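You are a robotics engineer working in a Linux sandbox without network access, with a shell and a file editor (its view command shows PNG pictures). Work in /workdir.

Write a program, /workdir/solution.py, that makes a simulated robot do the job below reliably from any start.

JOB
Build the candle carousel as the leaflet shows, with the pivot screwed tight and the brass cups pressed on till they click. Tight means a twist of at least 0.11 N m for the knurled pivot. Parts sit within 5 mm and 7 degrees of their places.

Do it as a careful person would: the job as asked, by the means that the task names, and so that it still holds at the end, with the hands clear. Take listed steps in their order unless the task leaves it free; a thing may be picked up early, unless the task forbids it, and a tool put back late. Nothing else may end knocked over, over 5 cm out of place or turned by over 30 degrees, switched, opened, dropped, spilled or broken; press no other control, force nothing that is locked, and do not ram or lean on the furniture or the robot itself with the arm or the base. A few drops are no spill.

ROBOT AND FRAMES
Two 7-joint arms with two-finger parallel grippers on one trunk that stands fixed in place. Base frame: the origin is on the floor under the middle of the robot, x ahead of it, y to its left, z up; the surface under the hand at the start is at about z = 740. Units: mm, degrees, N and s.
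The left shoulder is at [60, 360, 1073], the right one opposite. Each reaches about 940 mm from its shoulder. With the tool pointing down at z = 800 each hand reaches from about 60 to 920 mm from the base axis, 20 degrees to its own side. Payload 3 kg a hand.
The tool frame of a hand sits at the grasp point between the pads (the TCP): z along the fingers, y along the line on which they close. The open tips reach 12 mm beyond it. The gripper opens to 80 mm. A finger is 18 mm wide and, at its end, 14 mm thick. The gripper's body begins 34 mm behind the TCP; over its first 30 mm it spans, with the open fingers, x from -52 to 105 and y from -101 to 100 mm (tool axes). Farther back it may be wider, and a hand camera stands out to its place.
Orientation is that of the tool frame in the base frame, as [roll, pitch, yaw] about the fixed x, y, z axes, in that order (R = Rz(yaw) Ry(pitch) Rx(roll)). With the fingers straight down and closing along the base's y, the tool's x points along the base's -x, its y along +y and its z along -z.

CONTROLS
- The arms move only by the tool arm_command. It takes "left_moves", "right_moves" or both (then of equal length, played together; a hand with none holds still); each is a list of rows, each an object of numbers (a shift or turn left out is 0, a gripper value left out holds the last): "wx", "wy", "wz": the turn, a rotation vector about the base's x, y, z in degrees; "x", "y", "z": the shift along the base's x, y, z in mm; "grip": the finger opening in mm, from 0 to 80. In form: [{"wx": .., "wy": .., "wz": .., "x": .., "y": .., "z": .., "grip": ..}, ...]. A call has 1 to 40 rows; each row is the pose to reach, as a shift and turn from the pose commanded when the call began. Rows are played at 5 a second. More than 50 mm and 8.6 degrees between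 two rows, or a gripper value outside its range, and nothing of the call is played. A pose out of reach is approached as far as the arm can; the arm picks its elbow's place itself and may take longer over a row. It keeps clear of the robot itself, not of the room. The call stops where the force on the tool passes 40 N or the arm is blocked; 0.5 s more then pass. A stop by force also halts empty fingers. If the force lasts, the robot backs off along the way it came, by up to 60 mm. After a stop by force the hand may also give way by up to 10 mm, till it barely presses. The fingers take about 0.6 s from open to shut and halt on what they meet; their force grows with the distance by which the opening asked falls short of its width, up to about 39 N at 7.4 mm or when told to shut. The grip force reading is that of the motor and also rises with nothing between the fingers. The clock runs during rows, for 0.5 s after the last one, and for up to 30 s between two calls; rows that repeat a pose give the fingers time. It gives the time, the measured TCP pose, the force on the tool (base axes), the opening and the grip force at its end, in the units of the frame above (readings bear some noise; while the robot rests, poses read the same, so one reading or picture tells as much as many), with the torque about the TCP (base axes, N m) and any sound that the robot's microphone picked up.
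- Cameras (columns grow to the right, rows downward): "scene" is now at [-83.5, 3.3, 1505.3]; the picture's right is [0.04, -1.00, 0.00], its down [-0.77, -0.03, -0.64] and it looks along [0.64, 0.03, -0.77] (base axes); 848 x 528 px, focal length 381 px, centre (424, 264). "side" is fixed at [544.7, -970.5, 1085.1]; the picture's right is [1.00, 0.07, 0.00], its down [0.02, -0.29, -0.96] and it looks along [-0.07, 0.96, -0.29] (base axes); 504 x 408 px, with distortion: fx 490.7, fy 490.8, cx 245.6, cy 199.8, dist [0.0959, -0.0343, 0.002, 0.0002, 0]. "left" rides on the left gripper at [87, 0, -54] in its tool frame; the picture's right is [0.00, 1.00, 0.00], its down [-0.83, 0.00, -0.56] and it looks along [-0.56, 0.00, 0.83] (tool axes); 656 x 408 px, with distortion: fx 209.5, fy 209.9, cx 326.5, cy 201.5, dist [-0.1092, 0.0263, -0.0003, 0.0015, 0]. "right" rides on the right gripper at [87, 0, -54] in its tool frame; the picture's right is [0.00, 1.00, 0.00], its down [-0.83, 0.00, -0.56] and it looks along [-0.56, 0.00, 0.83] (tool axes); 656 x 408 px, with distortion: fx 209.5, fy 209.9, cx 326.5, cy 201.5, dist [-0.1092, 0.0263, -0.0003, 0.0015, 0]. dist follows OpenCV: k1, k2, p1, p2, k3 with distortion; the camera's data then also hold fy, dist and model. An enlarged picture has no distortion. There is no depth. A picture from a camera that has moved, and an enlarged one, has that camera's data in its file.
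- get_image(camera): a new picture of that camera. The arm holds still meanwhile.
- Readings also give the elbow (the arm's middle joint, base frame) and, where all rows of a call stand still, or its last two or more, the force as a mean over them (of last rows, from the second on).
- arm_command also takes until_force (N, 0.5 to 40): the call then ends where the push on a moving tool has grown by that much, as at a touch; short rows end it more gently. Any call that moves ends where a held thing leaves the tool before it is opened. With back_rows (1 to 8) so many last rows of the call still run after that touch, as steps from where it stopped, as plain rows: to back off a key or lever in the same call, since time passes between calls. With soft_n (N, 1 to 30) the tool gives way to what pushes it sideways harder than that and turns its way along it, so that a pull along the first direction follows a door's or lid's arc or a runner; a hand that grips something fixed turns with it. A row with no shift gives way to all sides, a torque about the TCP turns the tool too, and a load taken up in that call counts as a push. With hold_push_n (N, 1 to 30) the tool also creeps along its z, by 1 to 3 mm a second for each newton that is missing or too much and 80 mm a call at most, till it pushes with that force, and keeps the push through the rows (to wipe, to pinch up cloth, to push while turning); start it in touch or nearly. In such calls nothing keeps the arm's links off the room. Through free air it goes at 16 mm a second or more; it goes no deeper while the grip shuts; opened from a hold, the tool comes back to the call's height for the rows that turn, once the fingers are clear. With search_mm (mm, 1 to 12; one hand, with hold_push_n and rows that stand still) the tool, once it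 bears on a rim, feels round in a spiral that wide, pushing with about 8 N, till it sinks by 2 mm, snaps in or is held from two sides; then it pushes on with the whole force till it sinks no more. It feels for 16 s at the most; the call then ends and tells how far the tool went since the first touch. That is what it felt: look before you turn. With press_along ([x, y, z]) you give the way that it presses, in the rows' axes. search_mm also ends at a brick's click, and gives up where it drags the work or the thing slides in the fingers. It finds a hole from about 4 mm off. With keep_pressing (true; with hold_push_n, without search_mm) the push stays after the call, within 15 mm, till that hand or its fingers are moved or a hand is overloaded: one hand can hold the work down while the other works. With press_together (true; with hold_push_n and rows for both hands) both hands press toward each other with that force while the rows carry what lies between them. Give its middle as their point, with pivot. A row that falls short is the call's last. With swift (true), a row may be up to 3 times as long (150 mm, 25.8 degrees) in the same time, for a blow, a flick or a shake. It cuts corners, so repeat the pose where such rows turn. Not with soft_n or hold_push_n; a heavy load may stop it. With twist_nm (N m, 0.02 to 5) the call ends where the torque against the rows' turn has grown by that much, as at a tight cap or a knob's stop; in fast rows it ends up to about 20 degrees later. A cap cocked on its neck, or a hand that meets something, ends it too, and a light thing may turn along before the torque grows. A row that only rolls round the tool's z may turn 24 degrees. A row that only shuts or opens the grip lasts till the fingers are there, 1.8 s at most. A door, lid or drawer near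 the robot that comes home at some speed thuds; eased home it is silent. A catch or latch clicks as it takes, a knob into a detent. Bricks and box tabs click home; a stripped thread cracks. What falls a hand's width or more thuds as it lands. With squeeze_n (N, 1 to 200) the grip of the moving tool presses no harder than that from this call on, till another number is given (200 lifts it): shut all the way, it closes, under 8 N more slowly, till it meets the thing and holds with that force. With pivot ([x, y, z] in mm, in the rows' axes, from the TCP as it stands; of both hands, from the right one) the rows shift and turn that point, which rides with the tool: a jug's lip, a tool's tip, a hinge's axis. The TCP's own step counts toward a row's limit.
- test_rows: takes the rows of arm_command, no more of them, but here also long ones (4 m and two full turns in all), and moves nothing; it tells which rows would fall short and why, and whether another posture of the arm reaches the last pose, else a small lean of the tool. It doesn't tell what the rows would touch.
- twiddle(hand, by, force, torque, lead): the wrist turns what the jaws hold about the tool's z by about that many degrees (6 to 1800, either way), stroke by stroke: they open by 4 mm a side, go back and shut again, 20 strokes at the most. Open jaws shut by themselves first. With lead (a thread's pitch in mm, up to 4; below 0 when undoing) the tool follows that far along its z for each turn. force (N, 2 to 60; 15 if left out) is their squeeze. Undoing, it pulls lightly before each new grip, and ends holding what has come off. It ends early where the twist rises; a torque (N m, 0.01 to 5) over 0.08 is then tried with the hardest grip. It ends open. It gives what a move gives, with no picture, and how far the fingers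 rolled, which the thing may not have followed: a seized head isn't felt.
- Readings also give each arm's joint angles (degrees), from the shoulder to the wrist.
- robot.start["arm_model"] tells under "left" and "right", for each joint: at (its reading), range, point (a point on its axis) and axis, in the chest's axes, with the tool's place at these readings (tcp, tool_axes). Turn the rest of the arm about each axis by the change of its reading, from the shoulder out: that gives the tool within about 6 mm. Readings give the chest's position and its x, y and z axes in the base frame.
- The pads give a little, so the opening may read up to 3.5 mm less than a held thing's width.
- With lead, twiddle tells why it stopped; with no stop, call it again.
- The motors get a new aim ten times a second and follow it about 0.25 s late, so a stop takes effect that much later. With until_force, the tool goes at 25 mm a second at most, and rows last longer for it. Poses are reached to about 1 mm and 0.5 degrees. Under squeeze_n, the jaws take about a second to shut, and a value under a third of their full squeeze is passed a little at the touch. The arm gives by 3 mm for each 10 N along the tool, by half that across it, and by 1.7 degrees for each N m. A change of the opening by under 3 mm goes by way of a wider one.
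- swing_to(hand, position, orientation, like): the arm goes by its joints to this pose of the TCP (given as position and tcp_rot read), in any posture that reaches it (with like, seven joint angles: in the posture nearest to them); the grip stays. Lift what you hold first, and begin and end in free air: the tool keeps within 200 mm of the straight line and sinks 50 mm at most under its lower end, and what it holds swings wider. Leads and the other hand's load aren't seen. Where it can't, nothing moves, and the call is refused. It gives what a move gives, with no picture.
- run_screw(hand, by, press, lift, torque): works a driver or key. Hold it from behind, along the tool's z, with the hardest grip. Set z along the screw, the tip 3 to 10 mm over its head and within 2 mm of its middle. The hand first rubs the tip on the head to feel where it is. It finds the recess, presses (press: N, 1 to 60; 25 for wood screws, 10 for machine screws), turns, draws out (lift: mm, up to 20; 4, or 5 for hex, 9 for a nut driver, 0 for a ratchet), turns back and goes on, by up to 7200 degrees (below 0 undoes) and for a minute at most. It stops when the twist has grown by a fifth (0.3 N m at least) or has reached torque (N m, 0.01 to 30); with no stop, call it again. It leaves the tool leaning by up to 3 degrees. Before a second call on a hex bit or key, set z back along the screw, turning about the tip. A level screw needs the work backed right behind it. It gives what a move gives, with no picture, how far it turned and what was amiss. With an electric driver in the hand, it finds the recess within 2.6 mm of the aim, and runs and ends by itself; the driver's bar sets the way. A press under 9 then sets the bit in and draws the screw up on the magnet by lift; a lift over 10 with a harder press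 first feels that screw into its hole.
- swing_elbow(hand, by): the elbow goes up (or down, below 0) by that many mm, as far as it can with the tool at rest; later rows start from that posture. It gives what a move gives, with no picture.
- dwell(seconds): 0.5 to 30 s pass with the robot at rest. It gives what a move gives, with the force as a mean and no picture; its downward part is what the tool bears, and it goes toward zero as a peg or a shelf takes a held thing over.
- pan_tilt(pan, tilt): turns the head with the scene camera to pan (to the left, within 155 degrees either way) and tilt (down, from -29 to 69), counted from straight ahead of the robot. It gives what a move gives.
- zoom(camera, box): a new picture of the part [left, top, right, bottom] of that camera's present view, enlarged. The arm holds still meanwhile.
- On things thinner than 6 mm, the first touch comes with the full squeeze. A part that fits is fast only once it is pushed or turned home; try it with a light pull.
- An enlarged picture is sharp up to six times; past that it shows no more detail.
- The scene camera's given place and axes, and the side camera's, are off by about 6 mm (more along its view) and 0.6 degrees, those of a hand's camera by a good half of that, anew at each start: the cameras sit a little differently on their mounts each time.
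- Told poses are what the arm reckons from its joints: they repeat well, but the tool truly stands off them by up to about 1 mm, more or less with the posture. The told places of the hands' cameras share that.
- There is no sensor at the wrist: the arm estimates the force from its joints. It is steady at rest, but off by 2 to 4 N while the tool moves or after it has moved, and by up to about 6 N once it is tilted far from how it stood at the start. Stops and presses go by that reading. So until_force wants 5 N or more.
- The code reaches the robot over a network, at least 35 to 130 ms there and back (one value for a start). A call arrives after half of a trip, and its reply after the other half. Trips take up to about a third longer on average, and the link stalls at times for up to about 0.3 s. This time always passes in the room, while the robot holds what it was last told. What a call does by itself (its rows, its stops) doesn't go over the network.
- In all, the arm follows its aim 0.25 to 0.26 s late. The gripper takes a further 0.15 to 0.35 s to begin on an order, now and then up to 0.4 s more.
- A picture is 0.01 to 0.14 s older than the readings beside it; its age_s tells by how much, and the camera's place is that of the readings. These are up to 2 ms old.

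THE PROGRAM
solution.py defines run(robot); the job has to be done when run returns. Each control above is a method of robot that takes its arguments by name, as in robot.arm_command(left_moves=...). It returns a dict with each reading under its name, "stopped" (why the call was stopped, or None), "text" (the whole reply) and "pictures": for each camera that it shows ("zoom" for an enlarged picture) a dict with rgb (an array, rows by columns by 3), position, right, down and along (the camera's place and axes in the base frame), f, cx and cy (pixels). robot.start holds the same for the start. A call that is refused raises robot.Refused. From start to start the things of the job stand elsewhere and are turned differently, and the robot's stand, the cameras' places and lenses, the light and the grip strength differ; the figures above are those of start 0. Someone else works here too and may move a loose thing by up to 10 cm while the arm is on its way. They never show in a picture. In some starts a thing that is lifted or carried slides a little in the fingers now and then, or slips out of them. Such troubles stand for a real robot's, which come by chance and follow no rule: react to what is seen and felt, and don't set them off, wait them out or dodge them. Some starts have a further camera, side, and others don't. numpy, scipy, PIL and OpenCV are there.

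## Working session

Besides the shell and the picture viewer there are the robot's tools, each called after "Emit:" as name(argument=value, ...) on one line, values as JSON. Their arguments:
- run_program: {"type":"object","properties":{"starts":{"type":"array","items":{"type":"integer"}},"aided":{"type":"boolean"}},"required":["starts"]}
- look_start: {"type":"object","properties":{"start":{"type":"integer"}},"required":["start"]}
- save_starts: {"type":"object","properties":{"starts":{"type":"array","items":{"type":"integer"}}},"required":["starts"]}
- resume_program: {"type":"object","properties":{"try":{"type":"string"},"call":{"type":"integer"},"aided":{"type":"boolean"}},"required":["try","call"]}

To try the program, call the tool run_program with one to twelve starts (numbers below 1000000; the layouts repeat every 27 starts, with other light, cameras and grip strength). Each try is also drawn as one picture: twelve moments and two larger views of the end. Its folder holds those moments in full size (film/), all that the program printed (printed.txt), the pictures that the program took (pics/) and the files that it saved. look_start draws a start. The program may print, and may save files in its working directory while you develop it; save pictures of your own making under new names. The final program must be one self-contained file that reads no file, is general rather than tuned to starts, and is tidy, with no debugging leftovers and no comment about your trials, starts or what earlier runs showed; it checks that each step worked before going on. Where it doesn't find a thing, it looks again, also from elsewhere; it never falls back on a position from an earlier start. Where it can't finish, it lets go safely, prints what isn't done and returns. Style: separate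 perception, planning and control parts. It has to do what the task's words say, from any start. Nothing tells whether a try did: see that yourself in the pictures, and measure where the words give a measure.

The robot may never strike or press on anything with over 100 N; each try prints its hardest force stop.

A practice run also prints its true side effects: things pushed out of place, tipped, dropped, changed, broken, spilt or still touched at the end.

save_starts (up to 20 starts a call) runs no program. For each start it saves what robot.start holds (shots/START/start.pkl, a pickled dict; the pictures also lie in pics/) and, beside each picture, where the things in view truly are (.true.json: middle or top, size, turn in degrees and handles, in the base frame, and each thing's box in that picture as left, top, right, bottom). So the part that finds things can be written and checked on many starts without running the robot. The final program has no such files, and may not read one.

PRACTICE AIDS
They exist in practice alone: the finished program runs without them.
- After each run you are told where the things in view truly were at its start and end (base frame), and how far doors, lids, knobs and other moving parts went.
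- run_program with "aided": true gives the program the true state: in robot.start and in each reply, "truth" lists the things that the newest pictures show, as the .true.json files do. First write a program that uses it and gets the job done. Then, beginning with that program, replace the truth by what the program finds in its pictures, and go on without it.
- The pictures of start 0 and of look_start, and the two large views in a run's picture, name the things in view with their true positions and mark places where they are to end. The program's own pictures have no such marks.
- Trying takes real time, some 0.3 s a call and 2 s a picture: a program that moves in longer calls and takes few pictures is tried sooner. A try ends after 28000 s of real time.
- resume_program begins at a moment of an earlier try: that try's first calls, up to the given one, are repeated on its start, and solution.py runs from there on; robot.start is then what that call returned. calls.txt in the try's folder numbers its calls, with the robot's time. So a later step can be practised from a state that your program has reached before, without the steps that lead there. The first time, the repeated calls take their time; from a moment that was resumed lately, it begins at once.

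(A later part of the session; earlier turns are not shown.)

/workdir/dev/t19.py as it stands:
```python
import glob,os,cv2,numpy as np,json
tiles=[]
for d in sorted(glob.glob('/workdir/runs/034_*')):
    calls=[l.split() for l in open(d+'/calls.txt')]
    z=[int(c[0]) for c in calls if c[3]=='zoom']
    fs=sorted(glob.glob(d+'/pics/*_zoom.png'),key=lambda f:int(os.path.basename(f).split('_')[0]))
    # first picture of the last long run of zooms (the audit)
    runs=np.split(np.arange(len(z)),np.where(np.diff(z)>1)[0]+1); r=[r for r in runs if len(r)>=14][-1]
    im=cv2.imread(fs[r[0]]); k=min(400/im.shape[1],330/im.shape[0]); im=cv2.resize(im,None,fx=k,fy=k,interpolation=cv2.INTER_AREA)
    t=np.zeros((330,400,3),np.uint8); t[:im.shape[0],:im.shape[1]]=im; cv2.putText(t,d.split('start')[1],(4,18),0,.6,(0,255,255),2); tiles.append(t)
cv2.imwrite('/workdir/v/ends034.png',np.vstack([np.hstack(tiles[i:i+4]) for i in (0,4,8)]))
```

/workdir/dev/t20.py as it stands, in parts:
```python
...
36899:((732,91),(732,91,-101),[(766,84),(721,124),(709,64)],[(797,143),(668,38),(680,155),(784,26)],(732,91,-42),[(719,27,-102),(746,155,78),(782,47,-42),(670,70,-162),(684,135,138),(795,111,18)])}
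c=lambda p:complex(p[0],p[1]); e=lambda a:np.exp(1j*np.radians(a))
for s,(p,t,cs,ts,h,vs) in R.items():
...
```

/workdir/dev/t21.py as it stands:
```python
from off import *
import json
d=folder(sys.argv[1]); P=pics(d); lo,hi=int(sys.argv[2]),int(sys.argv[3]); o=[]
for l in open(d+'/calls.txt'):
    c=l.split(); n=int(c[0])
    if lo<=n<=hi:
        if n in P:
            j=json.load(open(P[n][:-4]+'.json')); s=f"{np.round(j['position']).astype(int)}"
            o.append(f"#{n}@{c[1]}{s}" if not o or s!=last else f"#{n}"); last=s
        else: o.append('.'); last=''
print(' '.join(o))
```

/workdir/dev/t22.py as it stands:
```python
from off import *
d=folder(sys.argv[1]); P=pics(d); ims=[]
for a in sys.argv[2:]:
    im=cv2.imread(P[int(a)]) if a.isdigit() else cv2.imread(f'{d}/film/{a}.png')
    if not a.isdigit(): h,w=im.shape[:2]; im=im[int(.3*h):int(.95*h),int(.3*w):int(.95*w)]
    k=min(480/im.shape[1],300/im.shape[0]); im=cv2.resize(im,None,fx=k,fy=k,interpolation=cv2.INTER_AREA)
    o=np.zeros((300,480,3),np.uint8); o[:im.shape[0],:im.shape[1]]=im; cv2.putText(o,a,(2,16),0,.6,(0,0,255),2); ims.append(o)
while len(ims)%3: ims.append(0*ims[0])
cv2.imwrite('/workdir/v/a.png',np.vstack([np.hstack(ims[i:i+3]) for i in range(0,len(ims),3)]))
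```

Emit:
run_program(starts=[145056,180597,82880,698847,330956,13608,960412,148371,965004,586233,382339,365924])

```text
start 145056: the program ran to its end; ended at 1092 s after 787 calls; force stops 0; side effects: none; picture: runs/036_start145056/film.png
truly, at the start (base frame, mm): carousel turntable middle [783.0, 190.0, 823.0], turned -90.0 degrees; wooden cactus figure middle [571.0, -381.0, 775.0], turned 18.0 degrees; wooden cactus figure middle [556.0, -85.0, 775.0], turned -141.0 degrees; wooden cactus figure middle [691.0, -464.0, 766.0], turned -122.0 degrees; round pink tealight middle [681.0, -525.0, 748.0], turned -82.0 degrees; round pink tealight middle [705.0, -323.0, 757.0], turned -22.0 degrees; round pink tealight middle [524.0, -276.0, 753.0], turned -12.0 degrees; round pink tealight middle [609.0, -213.0, 757.0], turned 55.0 degrees; vane hub middle [579.0, 215.0, 757.0], turned -111.0 degrees; pink vane middle [568.0, 342.0, 771.0], turned 90.0 degrees; pink vane middle [620.0, 342.0, 771.0], turned 90.0 degrees; pink vane middle [672.0, 342.0, 771.0], turned 90.0 degrees; pink vane middle [724.0, 342.0, 771.0], turned 90.0 degrees; pink vane middle [776.0, 342.0, 771.0], turned 90.0 degrees; pink vane middle [870.0, 404.0, 751.0], turned 65.0 degrees; knurled pivot middle [547.0, 2.0, 788.0], turned 96.0 degrees
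truly, at the end (base frame, mm): carousel turntable middle [733.0, -10.0, 857.0], turned 32.0 degrees; wooden cactus figure middle [714.0, 19.0, 809.0], turned -147.0 degrees; wooden cactus figure middle [716.0, -41.0, 809.0], turned 159.0 degrees; wooden cactus figure middle [767.0, -9.0, 809.0], turned 30.0 degrees; round pink tealight middle [789.0, -72.0, 786.0], turned -52.0 degrees; round pink tealight middle [672.0, -67.0, 786.0], turned 8.0 degrees; round pink tealight middle [793.0, 46.0, 786.0], turned -146.0 degrees; round pink tealight middle [676.0, 50.0, 786.0], turned 70.0 degrees; vane hub middle [733.0, -11.0, 919.0], turned -148.0 degrees; pink vane middle [789.0, 24.0, 926.0], turned 32.0 degrees; pink vane middle [791.0, -42.0, 926.0], turned -28.0 degrees; pink vane middle [677.0, -46.0, 926.0], turned -148.0 degrees; pink vane middle [675.0, 21.0, 926.0], turned 152.0 degrees; pink vane middle [731.0, 55.0, 926.0], turned 92.0 degrees; pink vane middle [734.0, -76.0, 926.0], turned -88.0 degrees; knurled pivot middle [732.0, -11.0, 806.0], turned 79.0 degrees
a pivot is in place
the pivot is tight
a cup is in place
a cup is in place
trying again: the right arm stopped: stopped in row 7 (right hand): the held thing left the tool; the commanded pose is now the measured one
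trying again: the cup slipped out of the fingers
a cup is in place
a cup is in place
a tealight is in place
a tealight is in place
a tealight is in place
a tealight is in place
a turntable is in place
a cactus is in place
a cactus is in place
a cactus is in place
a hub is in place
a vane is in place
a vane is in place
a vane is in place
a vane is in place
a vane is in place
a vane is in place
the carousel is built

start 180597: the program ran to its end; ended at 1102 s after 815 calls; force stops 0; side effects: none; picture: runs/036_start180597/film.png
truly, at the start (base frame, mm): carousel turntable middle [789.0, 271.0, 823.0], turned 86.0 degrees; wooden cactus figure middle [736.0, -380.0, 775.0], turned 74.0 degrees; wooden cactus figure middle [734.0, -165.0, 775.0], turned 117.0 degrees; wooden cactus figure middle [836.0, -310.0, 775.0], turned 142.0 degrees; round pink tealight middle [523.0, -246.0, 753.0], turned -48.0 degrees; round pink tealight middle [581.0, -372.0, 757.0], turned -118.0 degrees; round pink tealight middle [767.0, -308.0, 757.0], turned 145.0 degrees; round pink tealight middle [811.0, -381.0, 757.0], turned 44.0 degrees; vane hub middle [644.0, 259.0, 757.0], turned 167.0 degrees; pink vane middle [568.0, 392.0, 771.0], turned 90.0 degrees; pink vane middle [620.0, 392.0, 771.0], turned 90.0 degrees; pink vane middle [687.0, 485.0, 751.0], turned 100.0 degrees; pink vane middle [894.0, 411.0, 746.0], turned 97.0 degrees; pink vane middle [776.0, 392.0, 771.0], turned 90.0 degrees; pink vane middle [828.0, 392.0, 771.0], turned 90.0 degrees; knurled pivot middle [559.0, 289.0, 788.0], turned 49.0 degrees
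truly, at the end (base frame, mm): carousel turntable middle [733.0, 41.0, 857.0], turned 149.0 degrees; wooden cactus figure middle [715.0, 12.0, 809.0], turned 120.0 degrees; wooden cactus figure middle [716.0, 72.0, 809.0], turned 10.0 degrees; wooden cactus figure middle [769.0, 41.0, 809.0], turned -55.0 degrees; round pink tealight middle [793.0, 98.0, 786.0], turned 13.0 degrees; round pink tealight middle [673.0, -16.0, 786.0], turned -73.0 degrees; round pink tealight middle [790.0, -19.0, 786.0], turned 175.0 degrees; round pink tealight middle [676.0, 101.0, 786.0], turned 104.0 degrees; vane hub middle [733.0, 41.0, 919.0], turned 147.0 degrees; pink vane middle [736.0, 107.0, 926.0], turned 87.0 degrees; pink vane middle [729.0, -25.0, 926.0], turned -93.0 degrees; pink vane middle [678.0, 77.0, 926.0], turned 147.0 degrees; pink vane middle [788.0, 5.0, 926.0], turned -33.0 degrees; pink vane middle [792.0, 71.0, 926.0], turned 27.0 degrees; pink vane middle [674.0, 11.0, 926.0], turned -153.0 degrees; knurled pivot middle [733.0, 41.0, 806.0], turned 33.0 degrees
a pivot is in place
the pivot is tight
a cup is in place
a cup is in place
a cup is in place
a cup is in place
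a tealight is in place
a tealight is in place
a tealight is in place
a tealight is in place
a turntable is in place
a cactus is in place
a cactus is in place
a cactus is in place
a hub is in place
a vane is in place
a vane is in place
a vane is in place
a vane is in place
a vane is in place
a vane is in place
the carousel is built

start 82880: the program ran to its end; ended at 1097 s after 793 calls; force stops 0; side effects: none; picture: runs/036_start82880/film.png
truly, at the start (base frame, mm): carousel turntable middle [793.0, 308.0, 823.0], turned 29.0 degrees; wooden cactus figure middle [711.0, -325.0, 775.0], turned 80.0 degrees; wooden cactus figure middle [793.0, -323.0, 775.0], turned 120.0 degrees; wooden cactus figure middle [578.0, -317.0, 775.0], turned -103.0 degrees; round pink tealight middle [549.0, -363.0, 748.0], turned 85.0 degrees; round pink tealight middle [659.0, -435.0, 748.0], turned -166.0 degrees; round pink tealight middle [553.0, -159.0, 757.0], turned -165.0 degrees; round pink tealight middle [757.0, -262.0, 757.0], turned -156.0 degrees; vane hub middle [666.0, 317.0, 757.0], turned -15.0 degrees; pink vane middle [568.0, 442.0, 771.0], turned 90.0 degrees; pink vane middle [620.0, 442.0, 771.0], turned 90.0 degrees; pink vane middle [510.0, 253.0, 744.0], turned 58.0 degrees; pink vane middle [743.0, 517.0, 751.0], turned 90.0 degrees; pink vane middle [899.0, 480.0, 746.0], turned 75.0 degrees; pink vane middle [828.0, 442.0, 771.0], turned 90.0 degrees; knurled pivot middle [516.0, 364.0, 779.0], turned 103.0 degrees
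truly, at the end (base frame, mm): carousel turntable middle [732.0, 91.0, 857.0], turned -89.0 degrees; wooden cactus figure middle [766.0, 92.0, 809.0], turned -117.0 degrees; wooden cactus figure middle [714.0, 121.0, 809.0], turned 46.0 degrees; wooden cactus figure middle [715.0, 61.0, 809.0], turned -163.0 degrees; round pink tealight middle [792.0, 147.0, 786.0], turned 138.0 degrees; round pink tealight middle [671.0, 35.0, 786.0], turned -101.0 degrees; round pink tealight middle [675.0, 152.0, 786.0], turned -138.0 degrees; round pink tealight middle [788.0, 30.0, 786.0], turned -111.0 degrees; vane hub middle [732.0, 91.0, 919.0], turned -29.0 degrees; pink vane middle [788.0, 124.0, 926.0], turned 31.0 degrees; pink vane middle [789.0, 59.0, 926.0], turned -29.0 degrees; pink vane middle [733.0, 25.0, 926.0], turned -89.0 degrees; pink vane middle [674.0, 123.0, 926.0], turned 151.0 degrees; pink vane middle [731.0, 157.0, 926.0], turned 91.0 degrees; pink vane middle [675.0, 57.0, 926.0], turned -149.0 degrees; knurled pivot middle [732.0, 91.0, 806.0], turned 86.0 degrees
a pivot is in place
the pivot is tight
a cup is in place
a cup is in place
a cup is in place
a cup is in place
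a tealight is in place
a tealight is in place
a tealight is in place
a tealight is in place
a turntable is in place
a cactus is in place
a cactus is in place
a cactus is in place
a hub is in place
a vane is in place
a vane is in place
a vane is in place
a vane is in place
a vane is in place
a vane is in place
the carousel is built

start 698847: the program ran to its end; ended at 1071 s after 750 calls; force stops 0; side effects: none; picture: runs/036_start698847/film.png
truly, at the start (base frame, mm): carousel turntable middle [683.0, 290.0, 823.0], turned -90.0 degrees; wooden cactus figure middle [743.0, -289.0, 775.0], turned -60.0 degrees; wooden cactus figure middle [657.0, -254.0, 775.0], turned -124.0 degrees; wooden cactus figure middle [635.0, -202.0, 775.0], turned 164.0 degrees; round pink tealight middle [645.0, -130.0, 757.0], turned -25.0 degrees; round pink tealight middle [574.0, -135.0, 757.0], turned 46.0 degrees; round pink tealight middle [453.0, -41.0, 757.0], turned 13.0 degrees; round pink tealight middle [488.0, -122.0, 757.0], turned 80.0 degrees; vane hub middle [568.0, 290.0, 757.0], turned -90.0 degrees; pink vane middle [445.0, 270.0, 752.0], turned -132.0 degrees; pink vane middle [520.0, 442.0, 771.0], turned 90.0 degrees; pink vane middle [572.0, 442.0, 771.0], turned 90.0 degrees; pink vane middle [820.0, 361.0, 746.0], turned 141.0 degrees; pink vane middle [676.0, 442.0, 771.0], turned 90.0 degrees; pink vane middle [793.0, 480.0, 746.0], turned 79.0 degrees; knurled pivot middle [412.0, 21.0, 779.0], turned -87.0 degrees
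truly, at the end (base frame, mm): carousel turntable middle [632.0, 92.0, 857.0], turned 25.0 degrees; wooden cactus figure middle [667.0, 89.0, 809.0], turned 105.0 degrees; wooden cactus figure middle [618.0, 123.0, 809.0], turned 70.0 degrees; wooden cactus figure middle [613.0, 64.0, 809.0], turned 104.0 degrees; round pink tealight middle [695.0, 145.0, 786.0], turned 11.0 degrees; round pink tealight middle [686.0, 28.0, 786.0], turned 42.0 degrees; round pink tealight middle [579.0, 155.0, 786.0], turned 42.0 degrees; round pink tealight middle [569.0, 38.0, 786.0], turned 80.0 degrees; vane hub middle [633.0, 92.0, 919.0], turned -96.0 degrees; pink vane middle [639.0, 157.0, 926.0], turned 84.0 degrees; pink vane middle [686.0, 53.0, 926.0], turned -36.0 degrees; pink vane middle [693.0, 118.0, 926.0], turned 24.0 degrees; pink vane middle [579.0, 130.0, 926.0], turned 144.0 degrees; pink vane middle [572.0, 65.0, 926.0], turned -156.0 degrees; pink vane middle [626.0, 26.0, 926.0], turned -96.0 degrees; knurled pivot middle [632.0, 92.0, 806.0], turned -61.0 degrees
a pivot is in place
the pivot is tight
a cup is in place
a cup is in place
a cup is in place
a cup is in place
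a tealight is in place
a tealight is in place
a tealight is in place
a tealight is in place
a turntable is in place
a cactus is in place
a cactus is in place
a cactus is in place
a hub is in place
a vane is in place
a vane is in place
a vane is in place
a vane is in place
a vane is in place
a vane is in place
the carousel is built

start 330956: the program ran to its end; ended at 1091 s after 782 calls; force stops 0; side effects: none; picture: runs/036_start330956/film.png
truly, at the start (base frame, mm): carousel turntable middle [793.0, 308.0, 823.0], turned 29.0 degrees; wooden cactus figure middle [711.0, -325.0, 775.0], turned 80.0 degrees; wooden cactus figure middle [793.0, -323.0, 775.0], turned 120.0 degrees; wooden cactus figure middle [578.0, -317.0, 775.0], turned -103.0 degrees; round pink tealight middle [549.0, -363.0, 748.0], turned 85.0 degrees; round pink tealight middle [659.0, -434.0, 748.0], turned -166.0 degrees; round pink tealight middle [553.0, -159.0, 757.0], turned -165.0 degrees; round pink tealight middle [757.0, -262.0, 757.0], turned -156.0 degrees; vane hub middle [666.0, 317.0, 757.0], turned -15.0 degrees; pink vane middle [568.0, 442.0, 771.0], turned 90.0 degrees; pink vane middle [620.0, 442.0, 771.0], turned 90.0 degrees; pink vane middle [510.0, 253.0, 744.0], turned 58.0 degrees; pink vane middle [742.0, 517.0, 751.0], turned 90.0 degrees; pink vane middle [899.0, 481.0, 746.0], turned 75.0 degrees; pink vane middle [828.0, 442.0, 771.0], turned 90.0 degrees; knurled pivot middle [515.0, 365.0, 779.0], turned 103.0 degrees
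truly, at the end (base frame, mm): carousel turntable middle [733.0, 91.0, 857.0], turned 141.0 degrees; wooden cactus figure middle [721.0, 123.0, 809.0], turned -12.0 degrees; wooden cactus figure middle [767.0, 85.0, 809.0], turned -79.0 degrees; wooden cactus figure middle [711.0, 64.0, 809.0], turned -178.0 degrees; round pink tealight middle [796.0, 143.0, 786.0], turned 145.0 degrees; round pink tealight middle [786.0, 26.0, 786.0], turned -121.0 degrees; round pink tealight middle [679.0, 154.0, 786.0], turned -120.0 degrees; round pink tealight middle [670.0, 37.0, 786.0], turned -126.0 degrees; vane hub middle [733.0, 91.0, 919.0], turned -41.0 degrees; pink vane middle [795.0, 111.0, 926.0], turned 19.0 degrees; pink vane middle [746.0, 155.0, 926.0], turned 79.0 degrees; pink vane middle [782.0, 47.0, 926.0], turned -41.0 degrees; pink vane middle [720.0, 26.0, 926.0], turned -101.0 degrees; pink vane middle [683.0, 134.0, 926.0], turned 139.0 degrees; pink vane middle [671.0, 69.0, 926.0], turned -161.0 degrees; knurled pivot middle [733.0, 90.0, 806.0], turned 84.0 degrees
a pivot is in place
the pivot is tight
a cup is in place
a cup is in place
a cup is in place
a cup is in place
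a tealight is in place
a tealight is in place
a tealight is in place
a tealight is in place
a turntable is in place
a cactus is in place
a cactus is in place
a cactus is in place
a hub is in place
a vane is in place
a vane is in place
a vane is in place
a vane is in place
a vane is in place
a vane is in place
the carousel is built

start 13608: the program ran to its end; ended at 1090 s after 786 calls; force stops 0; side effects: none; picture: runs/036_start13608/film.png
truly, at the start (base frame, mm): carousel turntable middle [629.0, 271.0, 823.0], turned 89.0 degrees; wooden cactus figure middle [718.0, -319.0, 766.0], turned 122.0 degrees; wooden cactus figure middle [537.0, -305.0, 775.0], turned -7.0 degrees; wooden cactus figure middle [658.0, -150.0, 783.0], turned 128.0 degrees; round pink tealight middle [450.0, -197.0, 757.0], turned -55.0 degrees; round pink tealight middle [680.0, -377.0, 757.0], turned 76.0 degrees; round pink tealight middle [568.0, -262.0, 757.0], turned -89.0 degrees; round pink tealight middle [587.0, -354.0, 757.0], turned -26.0 degrees; vane hub middle [518.0, 240.0, 757.0], turned -90.0 degrees; pink vane middle [418.0, 392.0, 771.0], turned 90.0 degrees; pink vane middle [470.0, 392.0, 771.0], turned 90.0 degrees; pink vane middle [522.0, 392.0, 771.0], turned 90.0 degrees; pink vane middle [574.0, 392.0, 771.0], turned 90.0 degrees; pink vane middle [626.0, 392.0, 771.0], turned 90.0 degrees; pink vane middle [739.0, 360.0, 747.0], turned -109.0 degrees; knurled pivot middle [454.0, 291.0, 788.0], turned 131.0 degrees
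truly, at the end (base frame, mm): carousel turntable middle [582.0, 40.0, 857.0], turned -92.0 degrees; wooden cactus figure middle [565.0, 71.0, 809.0], turned 34.0 degrees; wooden cactus figure middle [616.0, 39.0, 809.0], turned 23.0 degrees; wooden cactus figure middle [563.0, 10.0, 809.0], turned 56.0 degrees; round pink tealight middle [645.0, 95.0, 786.0], turned -9.0 degrees; round pink tealight middle [636.0, -22.0, 786.0], turned 103.0 degrees; round pink tealight middle [528.0, 102.0, 786.0], turned -45.0 degrees; round pink tealight middle [520.0, -14.0, 786.0], turned 19.0 degrees; vane hub middle [582.0, 40.0, 919.0], turned -98.0 degrees; pink vane middle [633.0, -1.0, 926.0], turned -38.0 degrees; pink vane middle [592.0, 105.0, 926.0], turned 82.0 degrees; pink vane middle [572.0, -25.0, 926.0], turned -98.0 degrees; pink vane middle [521.0, 16.0, 926.0], turned -158.0 degrees; pink vane middle [643.0, 64.0, 926.0], turned 22.0 degrees; pink vane middle [530.0, 81.0, 926.0], turned 142.0 degrees; knurled pivot middle [582.0, 40.0, 806.0], turned 112.0 degrees
a pivot is in place
the pivot is tight
a cup is in place
a cup is in place
a cup is in place
a cup is in place
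a tealight is in place
a tealight is in place
a tealight is in place
a tealight is in place
a turntable is in place
a cactus is in place
a cactus is in place
a cactus is in place
a hub is in place
a vane is in place
a vane is in place
trying again: the vane or its seat has moved
a vane is in place
a vane is in place
a vane is in place
a vane is in place
the carousel is built

start 960412: the program ran to its end; ended at 1218 s after 836 calls; force stops 0; side effects: none; picture: runs/036_start960412/film.png
truly, at the start (base frame, mm): carousel turntable middle [783.0, 240.0, 823.0], turned -90.0 degrees; wooden cactus figure middle [769.0, -368.0, 775.0], turned 21.0 degrees; wooden cactus figure middle [902.0, -319.0, 749.0], turned -90.0 degrees; wooden cactus figure middle [577.0, -174.0, 775.0], turned -17.0 degrees; round pink tealight middle [760.0, -148.0, 757.0], turned -176.0 degrees; round pink tealight middle [702.0, -415.0, 748.0], turned 141.0 degrees; round pink tealight middle [571.0, -262.0, 757.0], turned 84.0 degrees; round pink tealight middle [572.0, -356.0, 757.0], turned 158.0 degrees; vane hub middle [668.0, 240.0, 757.0], turned -90.0 degrees; pink vane middle [545.0, 489.0, 751.0], turned 107.0 degrees; pink vane middle [620.0, 392.0, 771.0], turned 90.0 degrees; pink vane middle [672.0, 392.0, 771.0], turned 90.0 degrees; pink vane middle [894.0, 400.0, 746.0], turned -107.0 degrees; pink vane middle [776.0, 392.0, 771.0], turned 90.0 degrees; pink vane middle [828.0, 392.0, 771.0], turned 90.0 degrees; knurled pivot middle [556.0, 153.0, 788.0], turned 94.0 degrees
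truly, at the end (base frame, mm): carousel turntable middle [732.0, 42.0, 857.0], turned 27.0 degrees; wooden cactus figure middle [767.0, 40.0, 809.0], turned -160.0 degrees; wooden cactus figure middle [713.0, 12.0, 809.0], turned 3.0 degrees; wooden cactus figure middle [716.0, 73.0, 809.0], turned 146.0 degrees; round pink tealight middle [792.0, 98.0, 786.0], turned 94.0 degrees; round pink tealight middle [675.0, 101.0, 786.0], turned -174.0 degrees; round pink tealight middle [789.0, -19.0, 786.0], turned 69.0 degrees; round pink tealight middle [672.0, -16.0, 786.0], turned -171.0 degrees; vane hub middle [732.0, 41.0, 919.0], turned -95.0 degrees; pink vane middle [673.0, 13.0, 926.0], turned -155.0 degrees; pink vane middle [678.0, 79.0, 926.0], turned 145.0 degrees; pink vane middle [786.0, 4.0, 926.0], turned -35.0 degrees; pink vane middle [792.0, 70.0, 926.0], turned 25.0 degrees; pink vane middle [727.0, -24.0, 926.0], turned -95.0 degrees; pink vane middle [738.0, 107.0, 926.0], turned 85.0 degrees; knurled pivot middle [732.0, 41.0, 806.0], turned 92.0 degrees
a pivot is in place
the pivot is tight
a cup is in place
a cup is in place
a cup is in place
a cup is in place
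a tealight is in place
a tealight is in place
a tealight is in place
a tealight is in place
a turntable is in place
a cactus is in place
a cactus is in place
a cactus is in place
a hub is in place
a vane is in place
a vane is in place
a vane is in place
a vane is in place
trying again: the vane or its seat has moved
a vane is in place
a vane is in place
the carousel is built

start 148371: the program ran to its end; ended at 1037 s after 765 calls; force stops 1, the hardest at 40 N; side effects: none; picture: runs/036_start148371/film.png
truly, at the start (base frame, mm): carousel turntable middle [683.0, 290.0, 823.0], turned -90.0 degrees; wooden cactus figure middle [743.0, -289.0, 775.0], turned -60.0 degrees; wooden cactus figure middle [657.0, -254.0, 775.0], turned -124.0 degrees; wooden cactus figure middle [635.0, -202.0, 775.0], turned 164.0 degrees; round pink tealight middle [645.0, -130.0, 757.0], turned -25.0 degrees; round pink tealight middle [574.0, -135.0, 757.0], turned 46.0 degrees; round pink tealight middle [453.0, -41.0, 757.0], turned 13.0 degrees; round pink tealight middle [488.0, -122.0, 757.0], turned 80.0 degrees; vane hub middle [568.0, 290.0, 757.0], turned -90.0 degrees; pink vane middle [445.0, 270.0, 752.0], turned -132.0 degrees; pink vane middle [520.0, 442.0, 771.0], turned 90.0 degrees; pink vane middle [572.0, 442.0, 771.0], turned 90.0 degrees; pink vane middle [820.0, 361.0, 746.0], turned 141.0 degrees; pink vane middle [676.0, 442.0, 771.0], turned 90.0 degrees; pink vane middle [793.0, 480.0, 746.0], turned 79.0 degrees; knurled pivot middle [412.0, 21.0, 779.0], turned -87.0 degrees
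truly, at the end (base frame, mm): carousel turntable middle [632.0, 91.0, 857.0], turned 29.0 degrees; wooden cactus figure middle [667.0, 90.0, 809.0], turned 107.0 degrees; wooden cactus figure middle [615.0, 121.0, 809.0], turned 57.0 degrees; wooden cactus figure middle [614.0, 61.0, 809.0], turned 104.0 degrees; round pink tealight middle [694.0, 146.0, 786.0], turned 3.0 degrees; round pink tealight middle [686.0, 28.0, 786.0], turned 40.0 degrees; round pink tealight middle [577.0, 151.0, 786.0], turned 43.0 degrees; round pink tealight middle [570.0, 35.0, 786.0], turned 80.0 degrees; vane hub middle [632.0, 91.0, 919.0], turned -92.0 degrees; pink vane middle [630.0, 25.0, 926.0], turned -92.0 degrees; pink vane middle [688.0, 55.0, 926.0], turned -32.0 degrees; pink vane middle [574.0, 60.0, 926.0], turned -152.0 degrees; pink vane middle [635.0, 156.0, 926.0], turned 87.0 degrees; pink vane middle [691.0, 121.0, 926.0], turned 28.0 degrees; pink vane middle [577.0, 126.0, 926.0], turned 148.0 degrees; knurled pivot middle [632.0, 90.0, 806.0], turned -60.0 degrees
a pivot is in place
the pivot is tight
a cup is in place
a cup is in place
a cup is in place
a cup is in place
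a tealight is in place
a tealight is in place
a tealight is in place
a tealight is in place
a turntable is in place
a cactus is in place
a cactus is in place
a cactus is in place
a hub is in place
a vane is in place
a vane is in place
a vane is in place
trying again: the left arm stopped: stopped in row 1 (left hand): the force on the tool passed its limit at 40 N (the readings are from after the stop); the commanded pose is now the measured one
a vane is in place
a vane is in place
a vane is in place
the carousel is built

start 965004: the program ran to its end; ended at 1148 s after 817 calls; force stops 0; side effects: none; picture: runs/036_start965004/film.png
truly, at the start (base frame, mm): carousel turntable middle [683.0, 240.0, 823.0], turned -90.0 degrees; wooden cactus figure middle [744.0, -282.0, 775.0], turned 136.0 degrees; wooden cactus figure middle [473.0, -267.0, 775.0], turned -149.0 degrees; wooden cactus figure middle [529.0, -427.0, 766.0], turned 59.0 degrees; round pink tealight middle [649.0, -314.0, 757.0], turned 12.0 degrees; round pink tealight middle [617.0, -447.0, 748.0], turned -90.0 degrees; round pink tealight middle [852.0, -298.0, 748.0], turned -99.0 degrees; round pink tealight middle [550.0, -371.0, 757.0], turned -117.0 degrees; vane hub middle [532.0, 278.0, 757.0], turned 136.0 degrees; pink vane middle [603.0, 499.0, 746.0], turned -8.0 degrees; pink vane middle [520.0, 392.0, 771.0], turned 90.0 degrees; pink vane middle [445.0, 461.0, 751.0], turned 99.0 degrees; pink vane middle [624.0, 392.0, 771.0], turned 90.0 degrees; pink vane middle [676.0, 392.0, 771.0], turned 90.0 degrees; pink vane middle [806.0, 360.0, 746.0], turned -64.0 degrees; knurled pivot middle [417.0, 208.0, 779.0], turned -131.0 degrees
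truly, at the end (base frame, mm): carousel turntable middle [633.0, 42.0, 857.0], turned 35.0 degrees; wooden cactus figure middle [667.0, 44.0, 809.0], turned -36.0 degrees; wooden cactus figure middle [618.0, 10.0, 809.0], turned 151.0 degrees; wooden cactus figure middle [613.0, 70.0, 809.0], turned -85.0 degrees; round pink tealight middle [689.0, -19.0, 786.0], turned 12.0 degrees; round pink tealight middle [572.0, -14.0, 786.0], turned -46.0 degrees; round pink tealight middle [694.0, 98.0, 786.0], turned -54.0 degrees; round pink tealight middle [576.0, 103.0, 786.0], turned -57.0 degrees; vane hub middle [633.0, 41.0, 919.0], turned 94.0 degrees; pink vane middle [692.0, 13.0, 926.0], turned -26.0 degrees; pink vane middle [637.0, -24.0, 926.0], turned -86.0 degrees; pink vane middle [687.0, 78.0, 926.0], turned 34.0 degrees; pink vane middle [573.0, 70.0, 926.0], turned 154.0 degrees; pink vane middle [628.0, 107.0, 926.0], turned 94.0 degrees; pink vane middle [578.0, 4.0, 926.0], turned -146.0 degrees; knurled pivot middle [632.0, 41.0, 806.0], turned -135.0 degrees
a pivot is in place
the pivot is tight
trying again: the right arm stopped: stopped in row 7 (right hand): the held thing left the tool; the commanded pose is now the measured one
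trying again: the cup slipped out of the fingers
a cup is in place
a cup is in place
a cup is in place
a cup is in place
a tealight is in place
a tealight is in place
a tealight is in place
a tealight is in place
a turntable is in place
a cactus is in place
a cactus is in place
a cactus is in place
a hub is in place
a vane is in place
trying again: the fingers missed the vane
a vane is in place
a vane is in place
a vane is in place
a vane is in place
a vane is in place
the carousel is built

start 586233: the program ran to its end; ended at 1109 s after 771 calls; force stops 0; side effects: none; picture: runs/036_start586233/film.png
truly, at the start (base frame, mm): carousel turntable middle [733.0, 140.0, 823.0], turned -90.0 degrees; wooden cactus figure middle [802.0, -400.0, 775.0], turned 139.0 degrees; wooden cactus figure middle [610.0, -530.0, 766.0], turned 94.0 degrees; wooden cactus figure middle [769.0, -455.0, 775.0], turned 96.0 degrees; round pink tealight middle [495.0, -134.0, 757.0], turned -122.0 degrees; round pink tealight middle [707.0, -246.0, 757.0], turned -109.0 degrees; round pink tealight middle [600.0, -365.0, 757.0], turned 117.0 degrees; round pink tealight middle [685.0, -313.0, 757.0], turned -141.0 degrees; vane hub middle [542.0, 192.0, 757.0], turned -173.0 degrees; pink vane middle [469.0, 305.0, 749.0], turned 68.0 degrees; pink vane middle [570.0, 292.0, 771.0], turned 90.0 degrees; pink vane middle [622.0, 292.0, 771.0], turned 90.0 degrees; pink vane middle [849.0, 229.0, 751.0], turned -6.0 degrees; pink vane middle [726.0, 292.0, 771.0], turned 90.0 degrees; pink vane middle [784.0, 350.0, 752.0], turned 83.0 degrees; knurled pivot middle [655.0, 213.0, 788.0], turned -6.0 degrees
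truly, at the end (base frame, mm): carousel turntable middle [684.0, -57.0, 857.0], turned 24.0 degrees; wooden cactus figure middle [670.0, -25.0, 809.0], turned 62.0 degrees; wooden cactus figure middle [664.0, -85.0, 809.0], turned 34.0 degrees; wooden cactus figure middle [718.0, -61.0, 809.0], turned -88.0 degrees; round pink tealight middle [745.0, -2.0, 786.0], turned -122.0 degrees; round pink tealight middle [738.0, -120.0, 786.0], turned -95.0 degrees; round pink tealight middle [621.0, -112.0, 786.0], turned 147.0 degrees; round pink tealight middle [628.0, 5.0, 786.0], turned -111.0 degrees; vane hub middle [684.0, -57.0, 919.0], turned -159.0 degrees; pink vane middle [623.0, -81.0, 926.0], turned -159.0 degrees; pink vane middle [695.0, 8.0, 926.0], turned 81.0 degrees; pink vane middle [633.0, -16.0, 926.0], turned 141.0 degrees; pink vane middle [746.0, -34.0, 926.0], turned 21.0 degrees; pink vane middle [674.0, -122.0, 926.0], turned -99.0 degrees; pink vane middle [735.0, -99.0, 926.0], turned -39.0 degrees; knurled pivot middle [684.0, -57.0, 806.0], turned -24.0 degrees
a pivot is in place
the pivot is tight
a cup is in place
a cup is in place
a cup is in place
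a cup is in place
a tealight is in place
a tealight is in place
a tealight is in place
a tealight is in place
a turntable is in place
a cactus is in place
a cactus is in place
a cactus is in place
a hub is in place
a vane is in place
a vane is in place
a vane is in place
a vane is in place
a vane is in place
a vane is in place
the carousel is built

start 382339: the program ran to its end; ended at 1047 s after 781 calls; force stops 0; side effects: none; picture: runs/036_start382339/film.png
truly, at the start (base frame, mm): carousel turntable middle [683.0, 240.0, 823.0], turned -90.0 degrees; wooden cactus figure middle [631.0, -351.0, 775.0], turned 81.0 degrees; wooden cactus figure middle [817.0, -291.0, 749.0], turned -87.0 degrees; wooden cactus figure middle [674.0, -280.0, 775.0], turned -33.0 degrees; round pink tealight middle [450.0, -3.0, 757.0], turned -178.0 degrees; round pink tealight middle [442.0, -218.0, 757.0], turned 93.0 degrees; round pink tealight middle [509.0, -272.0, 757.0], turned -66.0 degrees; round pink tealight middle [648.0, -431.0, 748.0], turned 40.0 degrees; vane hub middle [445.0, 153.0, 757.0], turned -7.0 degrees; pink vane middle [453.0, 373.0, 769.0], turned -99.0 degrees; pink vane middle [520.0, 392.0, 771.0], turned 90.0 degrees; pink vane middle [572.0, 392.0, 771.0], turned 90.0 degrees; pink vane middle [624.0, 392.0, 771.0], turned 90.0 degrees; pink vane middle [804.0, 321.0, 746.0], turned 94.0 degrees; pink vane middle [800.0, 439.0, 751.0], turned 155.0 degrees; knurled pivot middle [480.0, 259.0, 788.0], turned 93.0 degrees
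truly, at the end (base frame, mm): carousel turntable middle [634.0, 41.0, 857.0], turned 146.0 degrees; wooden cactus figure middle [615.0, 12.0, 809.0], turned 36.0 degrees; wooden cactus figure middle [669.0, 39.0, 809.0], turned 75.0 degrees; wooden cactus figure middle [618.0, 72.0, 809.0], turned 161.0 degrees; round pink tealight middle [696.0, 96.0, 786.0], turned -148.0 degrees; round pink tealight middle [578.0, 102.0, 786.0], turned 93.0 degrees; round pink tealight middle [572.0, -15.0, 786.0], turned -33.0 degrees; round pink tealight middle [689.0, -20.0, 786.0], turned 85.0 degrees; vane hub middle [634.0, 41.0, 919.0], turned -35.0 degrees; pink vane middle [574.0, 14.0, 926.0], turned -155.0 degrees; pink vane middle [694.0, 69.0, 926.0], turned 25.0 degrees; pink vane middle [688.0, 3.0, 926.0], turned -35.0 degrees; pink vane middle [628.0, -24.0, 926.0], turned -95.0 degrees; pink vane middle [640.0, 107.0, 926.0], turned 85.0 degrees; pink vane middle [580.0, 79.0, 926.0], turned 145.0 degrees; knurled pivot middle [634.0, 41.0, 806.0], turned 74.0 degrees
a pivot is in place
the pivot is tight
a cup is in place
a cup is in place
a cup is in place
a cup is in place
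a tealight is in place
a tealight is in place
a tealight is in place
a tealight is in place
a turntable is in place
a cactus is in place
a cactus is in place
a cactus is in place
a hub is in place
a vane is in place
a vane is in place
a vane is in place
a vane is in place
a vane is in place
a vane is in place
the carousel is built

start 365924: the program ran to its end; ended at 1368 s after 913 calls; force stops 0; side effects: none; picture: runs/036_start365924/film.png
truly, at the start (base frame, mm): carousel turntable middle [695.0, 217.0, 823.0], turned 1.0 degrees; wooden cactus figure middle [575.0, -299.0, 775.0], turned -48.0 degrees; wooden cactus figure middle [632.0, -494.0, 766.0], turned 47.0 degrees; wooden cactus figure middle [561.0, -244.0, 775.0], turned -141.0 degrees; round pink tealight middle [469.0, -290.0, 752.0], turned 177.0 degrees; round pink tealight middle [711.0, -496.0, 748.0], turned -88.0 degrees; round pink tealight middle [532.0, -453.0, 753.0], turned -40.0 degrees; round pink tealight middle [816.0, -354.0, 754.0], turned -151.0 degrees; vane hub middle [594.0, 193.0, 757.0], turned 180.0 degrees; pink vane middle [518.0, 342.0, 771.0], turned 90.0 degrees; pink vane middle [570.0, 342.0, 771.0], turned 90.0 degrees; pink vane middle [622.0, 342.0, 771.0], turned 90.0 degrees; pink vane middle [762.0, 415.0, 751.0], turned 128.0 degrees; pink vane middle [493.0, 193.0, 752.0], turned 122.0 degrees; pink vane middle [883.0, 346.0, 746.0], turned -22.0 degrees; knurled pivot middle [856.0, 240.0, 769.0], turned 91.0 degrees
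truly, at the end (base frame, mm): carousel turntable middle [683.0, -10.0, 857.0], turned 147.0 degrees; wooden cactus figure middle [718.0, -13.0, 809.0], turned -17.0 degrees; wooden cactus figure middle [668.0, 21.0, 809.0], turned -131.0 degrees; wooden cactus figure middle [664.0, -39.0, 809.0], turned 174.0 degrees; round pink tealight middle [630.0, 52.0, 786.0], turned -172.0 degrees; round pink tealight middle [620.0, -64.0, 786.0], turned -43.0 degrees; round pink tealight middle [737.0, -75.0, 786.0], turned 20.0 degrees; round pink tealight middle [746.0, 44.0, 786.0], turned -109.0 degrees; vane hub middle [683.0, -10.0, 919.0], turned 152.0 degrees; pink vane middle [739.0, 25.0, 926.0], turned 32.0 degrees; pink vane middle [680.0, 56.0, 926.0], turned 92.0 degrees; pink vane middle [685.0, -76.0, 926.0], turned -88.0 degrees; pink vane middle [627.0, -45.0, 926.0], turned -148.0 degrees; pink vane middle [625.0, 21.0, 926.0], turned 152.0 degrees; pink vane middle [741.0, -41.0, 926.0], turned -28.0 degrees; knurled pivot middle [683.0, -11.0, 806.0], turned 110.0 degrees
trying again: the fingers missed the pivot
trying again: no pivot can be grasped
trying again: no pivot can be grasped
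trying again: no pivot can be grasped
trying again: no pivot can be grasped
a pivot is in place
the pivot is tight
a cup is in place
a cup is in place
a cup is in place
a cup is in place
a tealight is in place
a tealight is in place
a tealight is in place
a tealight is in place
a turntable is in place
a cactus is in place
a cactus is in place
a cactus is in place
a hub is in place
a vane is in place
a vane is in place
a vane is in place
a vane is in place
a vane is in place
a vane is in place
the carousel is built
```

```bash
cd /workdir/dev; sed -e 's/034/036/g; s/330/250/g' t19.py > t28.py; python t28.py; python t21.py 036_start365924 42 215 | sed -E 's/ #[0-9]+( |$)/ /g; s/ #[0-9]+( |$)/ /g'
```

```text
#42@67.7[ -82   -7 1509] #46 #50 . #53@94.4[ 482  -70 1085] . #55@101.9[ 636  -94 1085] . #57@105.7[ 465 -280 1085] . . #60@113.9[ 464  265 1085] . . . #64@123.2[ 689 -277 1086] . . #67@133.5[ 685  261 1086] . #69@140.0[747 189 890] . . . . . #76@149.9[754 190 903] . #79@184.7[685 265 996] . #82@190.6[685 264 997] . #85@215.5[762 410 841] . . . . . #92@230.5[771 395 835] . . . . . . . . #101@244.8[447 -58 854] #102@245.3[448 -58 854] . #104@260.6[686 264 997] . #107@266.6[686 264 997] . . . #112@282.5[618 119 956] . . . . . #119@290.5[632 138 951] . . . . . . . . #128@304.7[ 512 -491  956] . . . #133@321.1[890 276 915] . . . . . #140@330.9[905 263 898] . . . . . . . #148@342.8[564 212 857] . . . #153@353.9[563 251 821] . . . . . #160@361.7[567 227 821] . . #163@367.8[660 -33 948] . #166@369.4[659 -34 937] . . . . . #173@374.6[659 -34 932] . #175@376.1[659 -34 939] . . . . #181@380.3[660 -34 932] . #183@381.8[660 -34 939] . . . . #189@386.0[660 -33 932] . #191@387.5[660 -32 939] . . . . #197@391.7[659 -34 932] . #199@393.1[659 -33 938] . . . . #205@397.5[660 -35 932]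 . #207@399.0[660 -35 939] . . . . #213@403.2[659 -33 932] . #215@404.7[658 -33 939]
```

View /workdir/v/ends036.png

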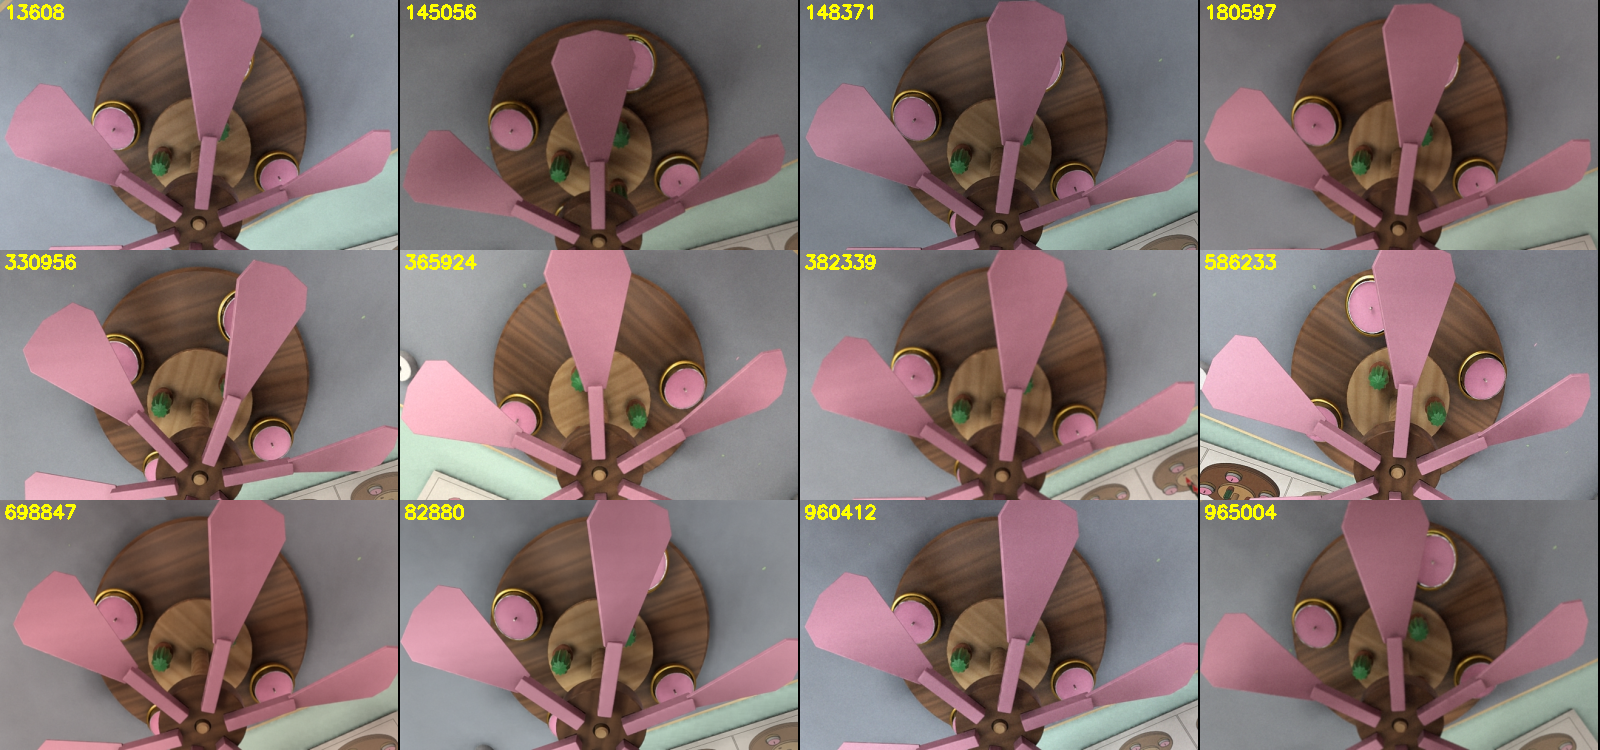

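```bash
cd /workdir/dev; python t22.py 036_start365924 69 76 133; cmp /workdir/solution.py /workdir/runs/036_start365924/solution.py && echo "solution.py is the file that was run"
python - <<'E'
import re
s=open('t20.py').read()
R='''R={145056:((732,-11),(733,-10,32),[(714,19),(716,-41),(767,-9)],[(789,-72),(672,-67),(793,46),(676,50)],(733,-11,-148),[(789,24,32),(791,-42,-28),(677,-46,-148),(675,21,152),(731,55,92),(734,-76,-88)]),
180597:((733,41),(733,41,149),[(715,12),(716,72),(769,41)],[(793,98),(673,-16),(790,-19),(676,101)],(733,41,147),[(736,107,87),(729,-25,-93),(678,77,147),(788,5,-33),(792,71,27),(674,11,-153)]),
82880:((732,91),(732,91,-89),[(766,92),(714,121),(715,61)],[(792,147),(671,35),(675,152),(788,30)],(732,91,-29),[(788,124,31),(789,59,-29),(733,25,-89),(674,123,151),(731,157,91),(675,57,-149)]),
698847:((632,92),(632,92,25),[(667,89),(618,123),(613,64)],[(695,145),(686,28),(579,155),(569,38)],(633,92,-96),[(639,157,84),(686,53,-36),(693,118,24),(579,130,144),(572,65,-156),(626,26,-96)]),
330956:((733,90),(733,91,141),[(721,123),(767,85),(711,64)],[(796,143),(786,26),(679,154),(670,37)],(733,91,-41),[(795,111,19),(746,155,79),(782,47,-41),(720,26,-101),(683,134,139),(671,69,-161)]),
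13608:((582,40),(582,40,-92),[(565,71),(616,39),(563,10)],[(645,95),(636,-22),(528,102),(520,-14)],(582,40,-98),[(633,-1,-38),(592,105,82),(572,-25,-98),(521,16,-158),(643,64,22),(530,81,142)]),
960412:((732,41),(732,42,27),[(767,40),(713,12),(716,73)],[(792,98),(675,101),(789,-19),(672,-16)],(732,41,-95),[(673,13,-155),(678,79,145),(786,4,-35),(792,70,25),(727,-24,-95),(738,107,85)]),
148371:((632,90),(632,91,29),[(667,90),(615,121),(614,61)],[(694,146),(686,28),(577,151),(570,35)],(632,91,-92),[(630,25,-92),(688,55,-32),(574,60,-152),(635,156,87),(691,121,28),(577,126,148)]),
965004:((632,41),(633,42,35),[(667,44),(618,10),(613,70)],[(689,-19),(572,-14),(694,98),(576,103)],(633,41,94),[(692,13,-26),(637,-24,-86),(687,78,34),(573,70,154),(628,107,94),(578,4,-146)]),
586233:((684,-57),(684,-57,24),[(670,-25),(664,-85),(718,-61)],[(745,-2),(738,-120),(621,-112),(628,5)],(684,-57,-159),[(623,-81,-159),(695,8,81),(633,-16,141),(746,-34,21),(674,-122,-99),(735,-99,-39)]),
382339:((634,41),(634,41,146),[(615,12),(669,39),(618,72)],[(696,96),(578,102),(572,-15),(689,-20)],(634,41,-35),[(574,14,-155),(694,69,25),(688,3,-35),(628,-24,-95),(640,107,85),(580,79,145)]),
365924:((683,-11),(683,-10,147),[(718,-13),(668,21),(664,-39)],[(630,52),(620,-64),(737,-75),(746,44)],(683,-10,152),[(739,25,32),(680,56,92),(685,-76,-88),(627,-45,-148),(625,21,152),(741,-41,-28)])}
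'''
exec(s[:s.index('R={')]+R+s[s.index('c=lambda'):])
E
```

```text
solution.py is the file that was run
145056 base turned -2.1 | tealight 0.9 turntable 1.4 cactus 1.0 hub 1.0 vane 1.4 mm, 0 deg; hub vs turntable 0
180597 base turned -1.5 | tealight 0.2 turntable 0.0 cactus 1.2 hub 0.0 vane 0.7 mm, 0 deg; hub vs turntable -2
82880 base turned -2.2 | tealight 1.0 turntable 0.0 cactus 1.1 hub 0.0 vane 0.8 mm, 0 deg; hub vs turntable 0
698847 base turned -4.8 | tealight 0.7 turntable 0.0 cactus 1.3 hub 1.0 vane 1.1 mm, 0 deg; hub vs turntable -1
330956 base turned -5.0 | tealight 0.8 turntable 1.0 cactus 0.9 hub 1.0 vane 1.4 mm, 0 deg; hub vs turntable -2
13608 base turned -3.9 | tealight 0.8 turntable 0.0 cactus 1.0 hub 0.0 vane 0.9 mm, 0 deg; hub vs turntable -6
960412 base turned -1.5 | tealight 0.2 turntable 1.0 cactus 0.6 hub 0.0 vane 1.4 mm, 0 deg; hub vs turntable -2
148371 base turned -3.3 | tealight 1.2 turntable 1.0 cactus 0.6 hub 1.0 vane 1.3 mm, 1 deg; hub vs turntable -1
965004 base turned -2.3 | tealight 1.6 turntable 1.4 cactus 1.4 hub 1.0 vane 1.1 mm, 0 deg; hub vs turntable -1
586233 base turned -3.5 | tealight 1.2 turntable 0.0 cactus 0.9 hub 0.0 vane 0.9 mm, 0 deg; hub vs turntable -3
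382339 base turned -2.9 | tealight 0.9 turntable 0.0 cactus 0.8 hub 0.0 vane 0.9 mm, 0 deg; hub vs turntable -1
365924 base turned -4.6 | tealight 1.3 turntable 1.0 cactus 1.2 hub 1.0 vane 0.8 mm, 0 deg; hub vs turntable 5
```

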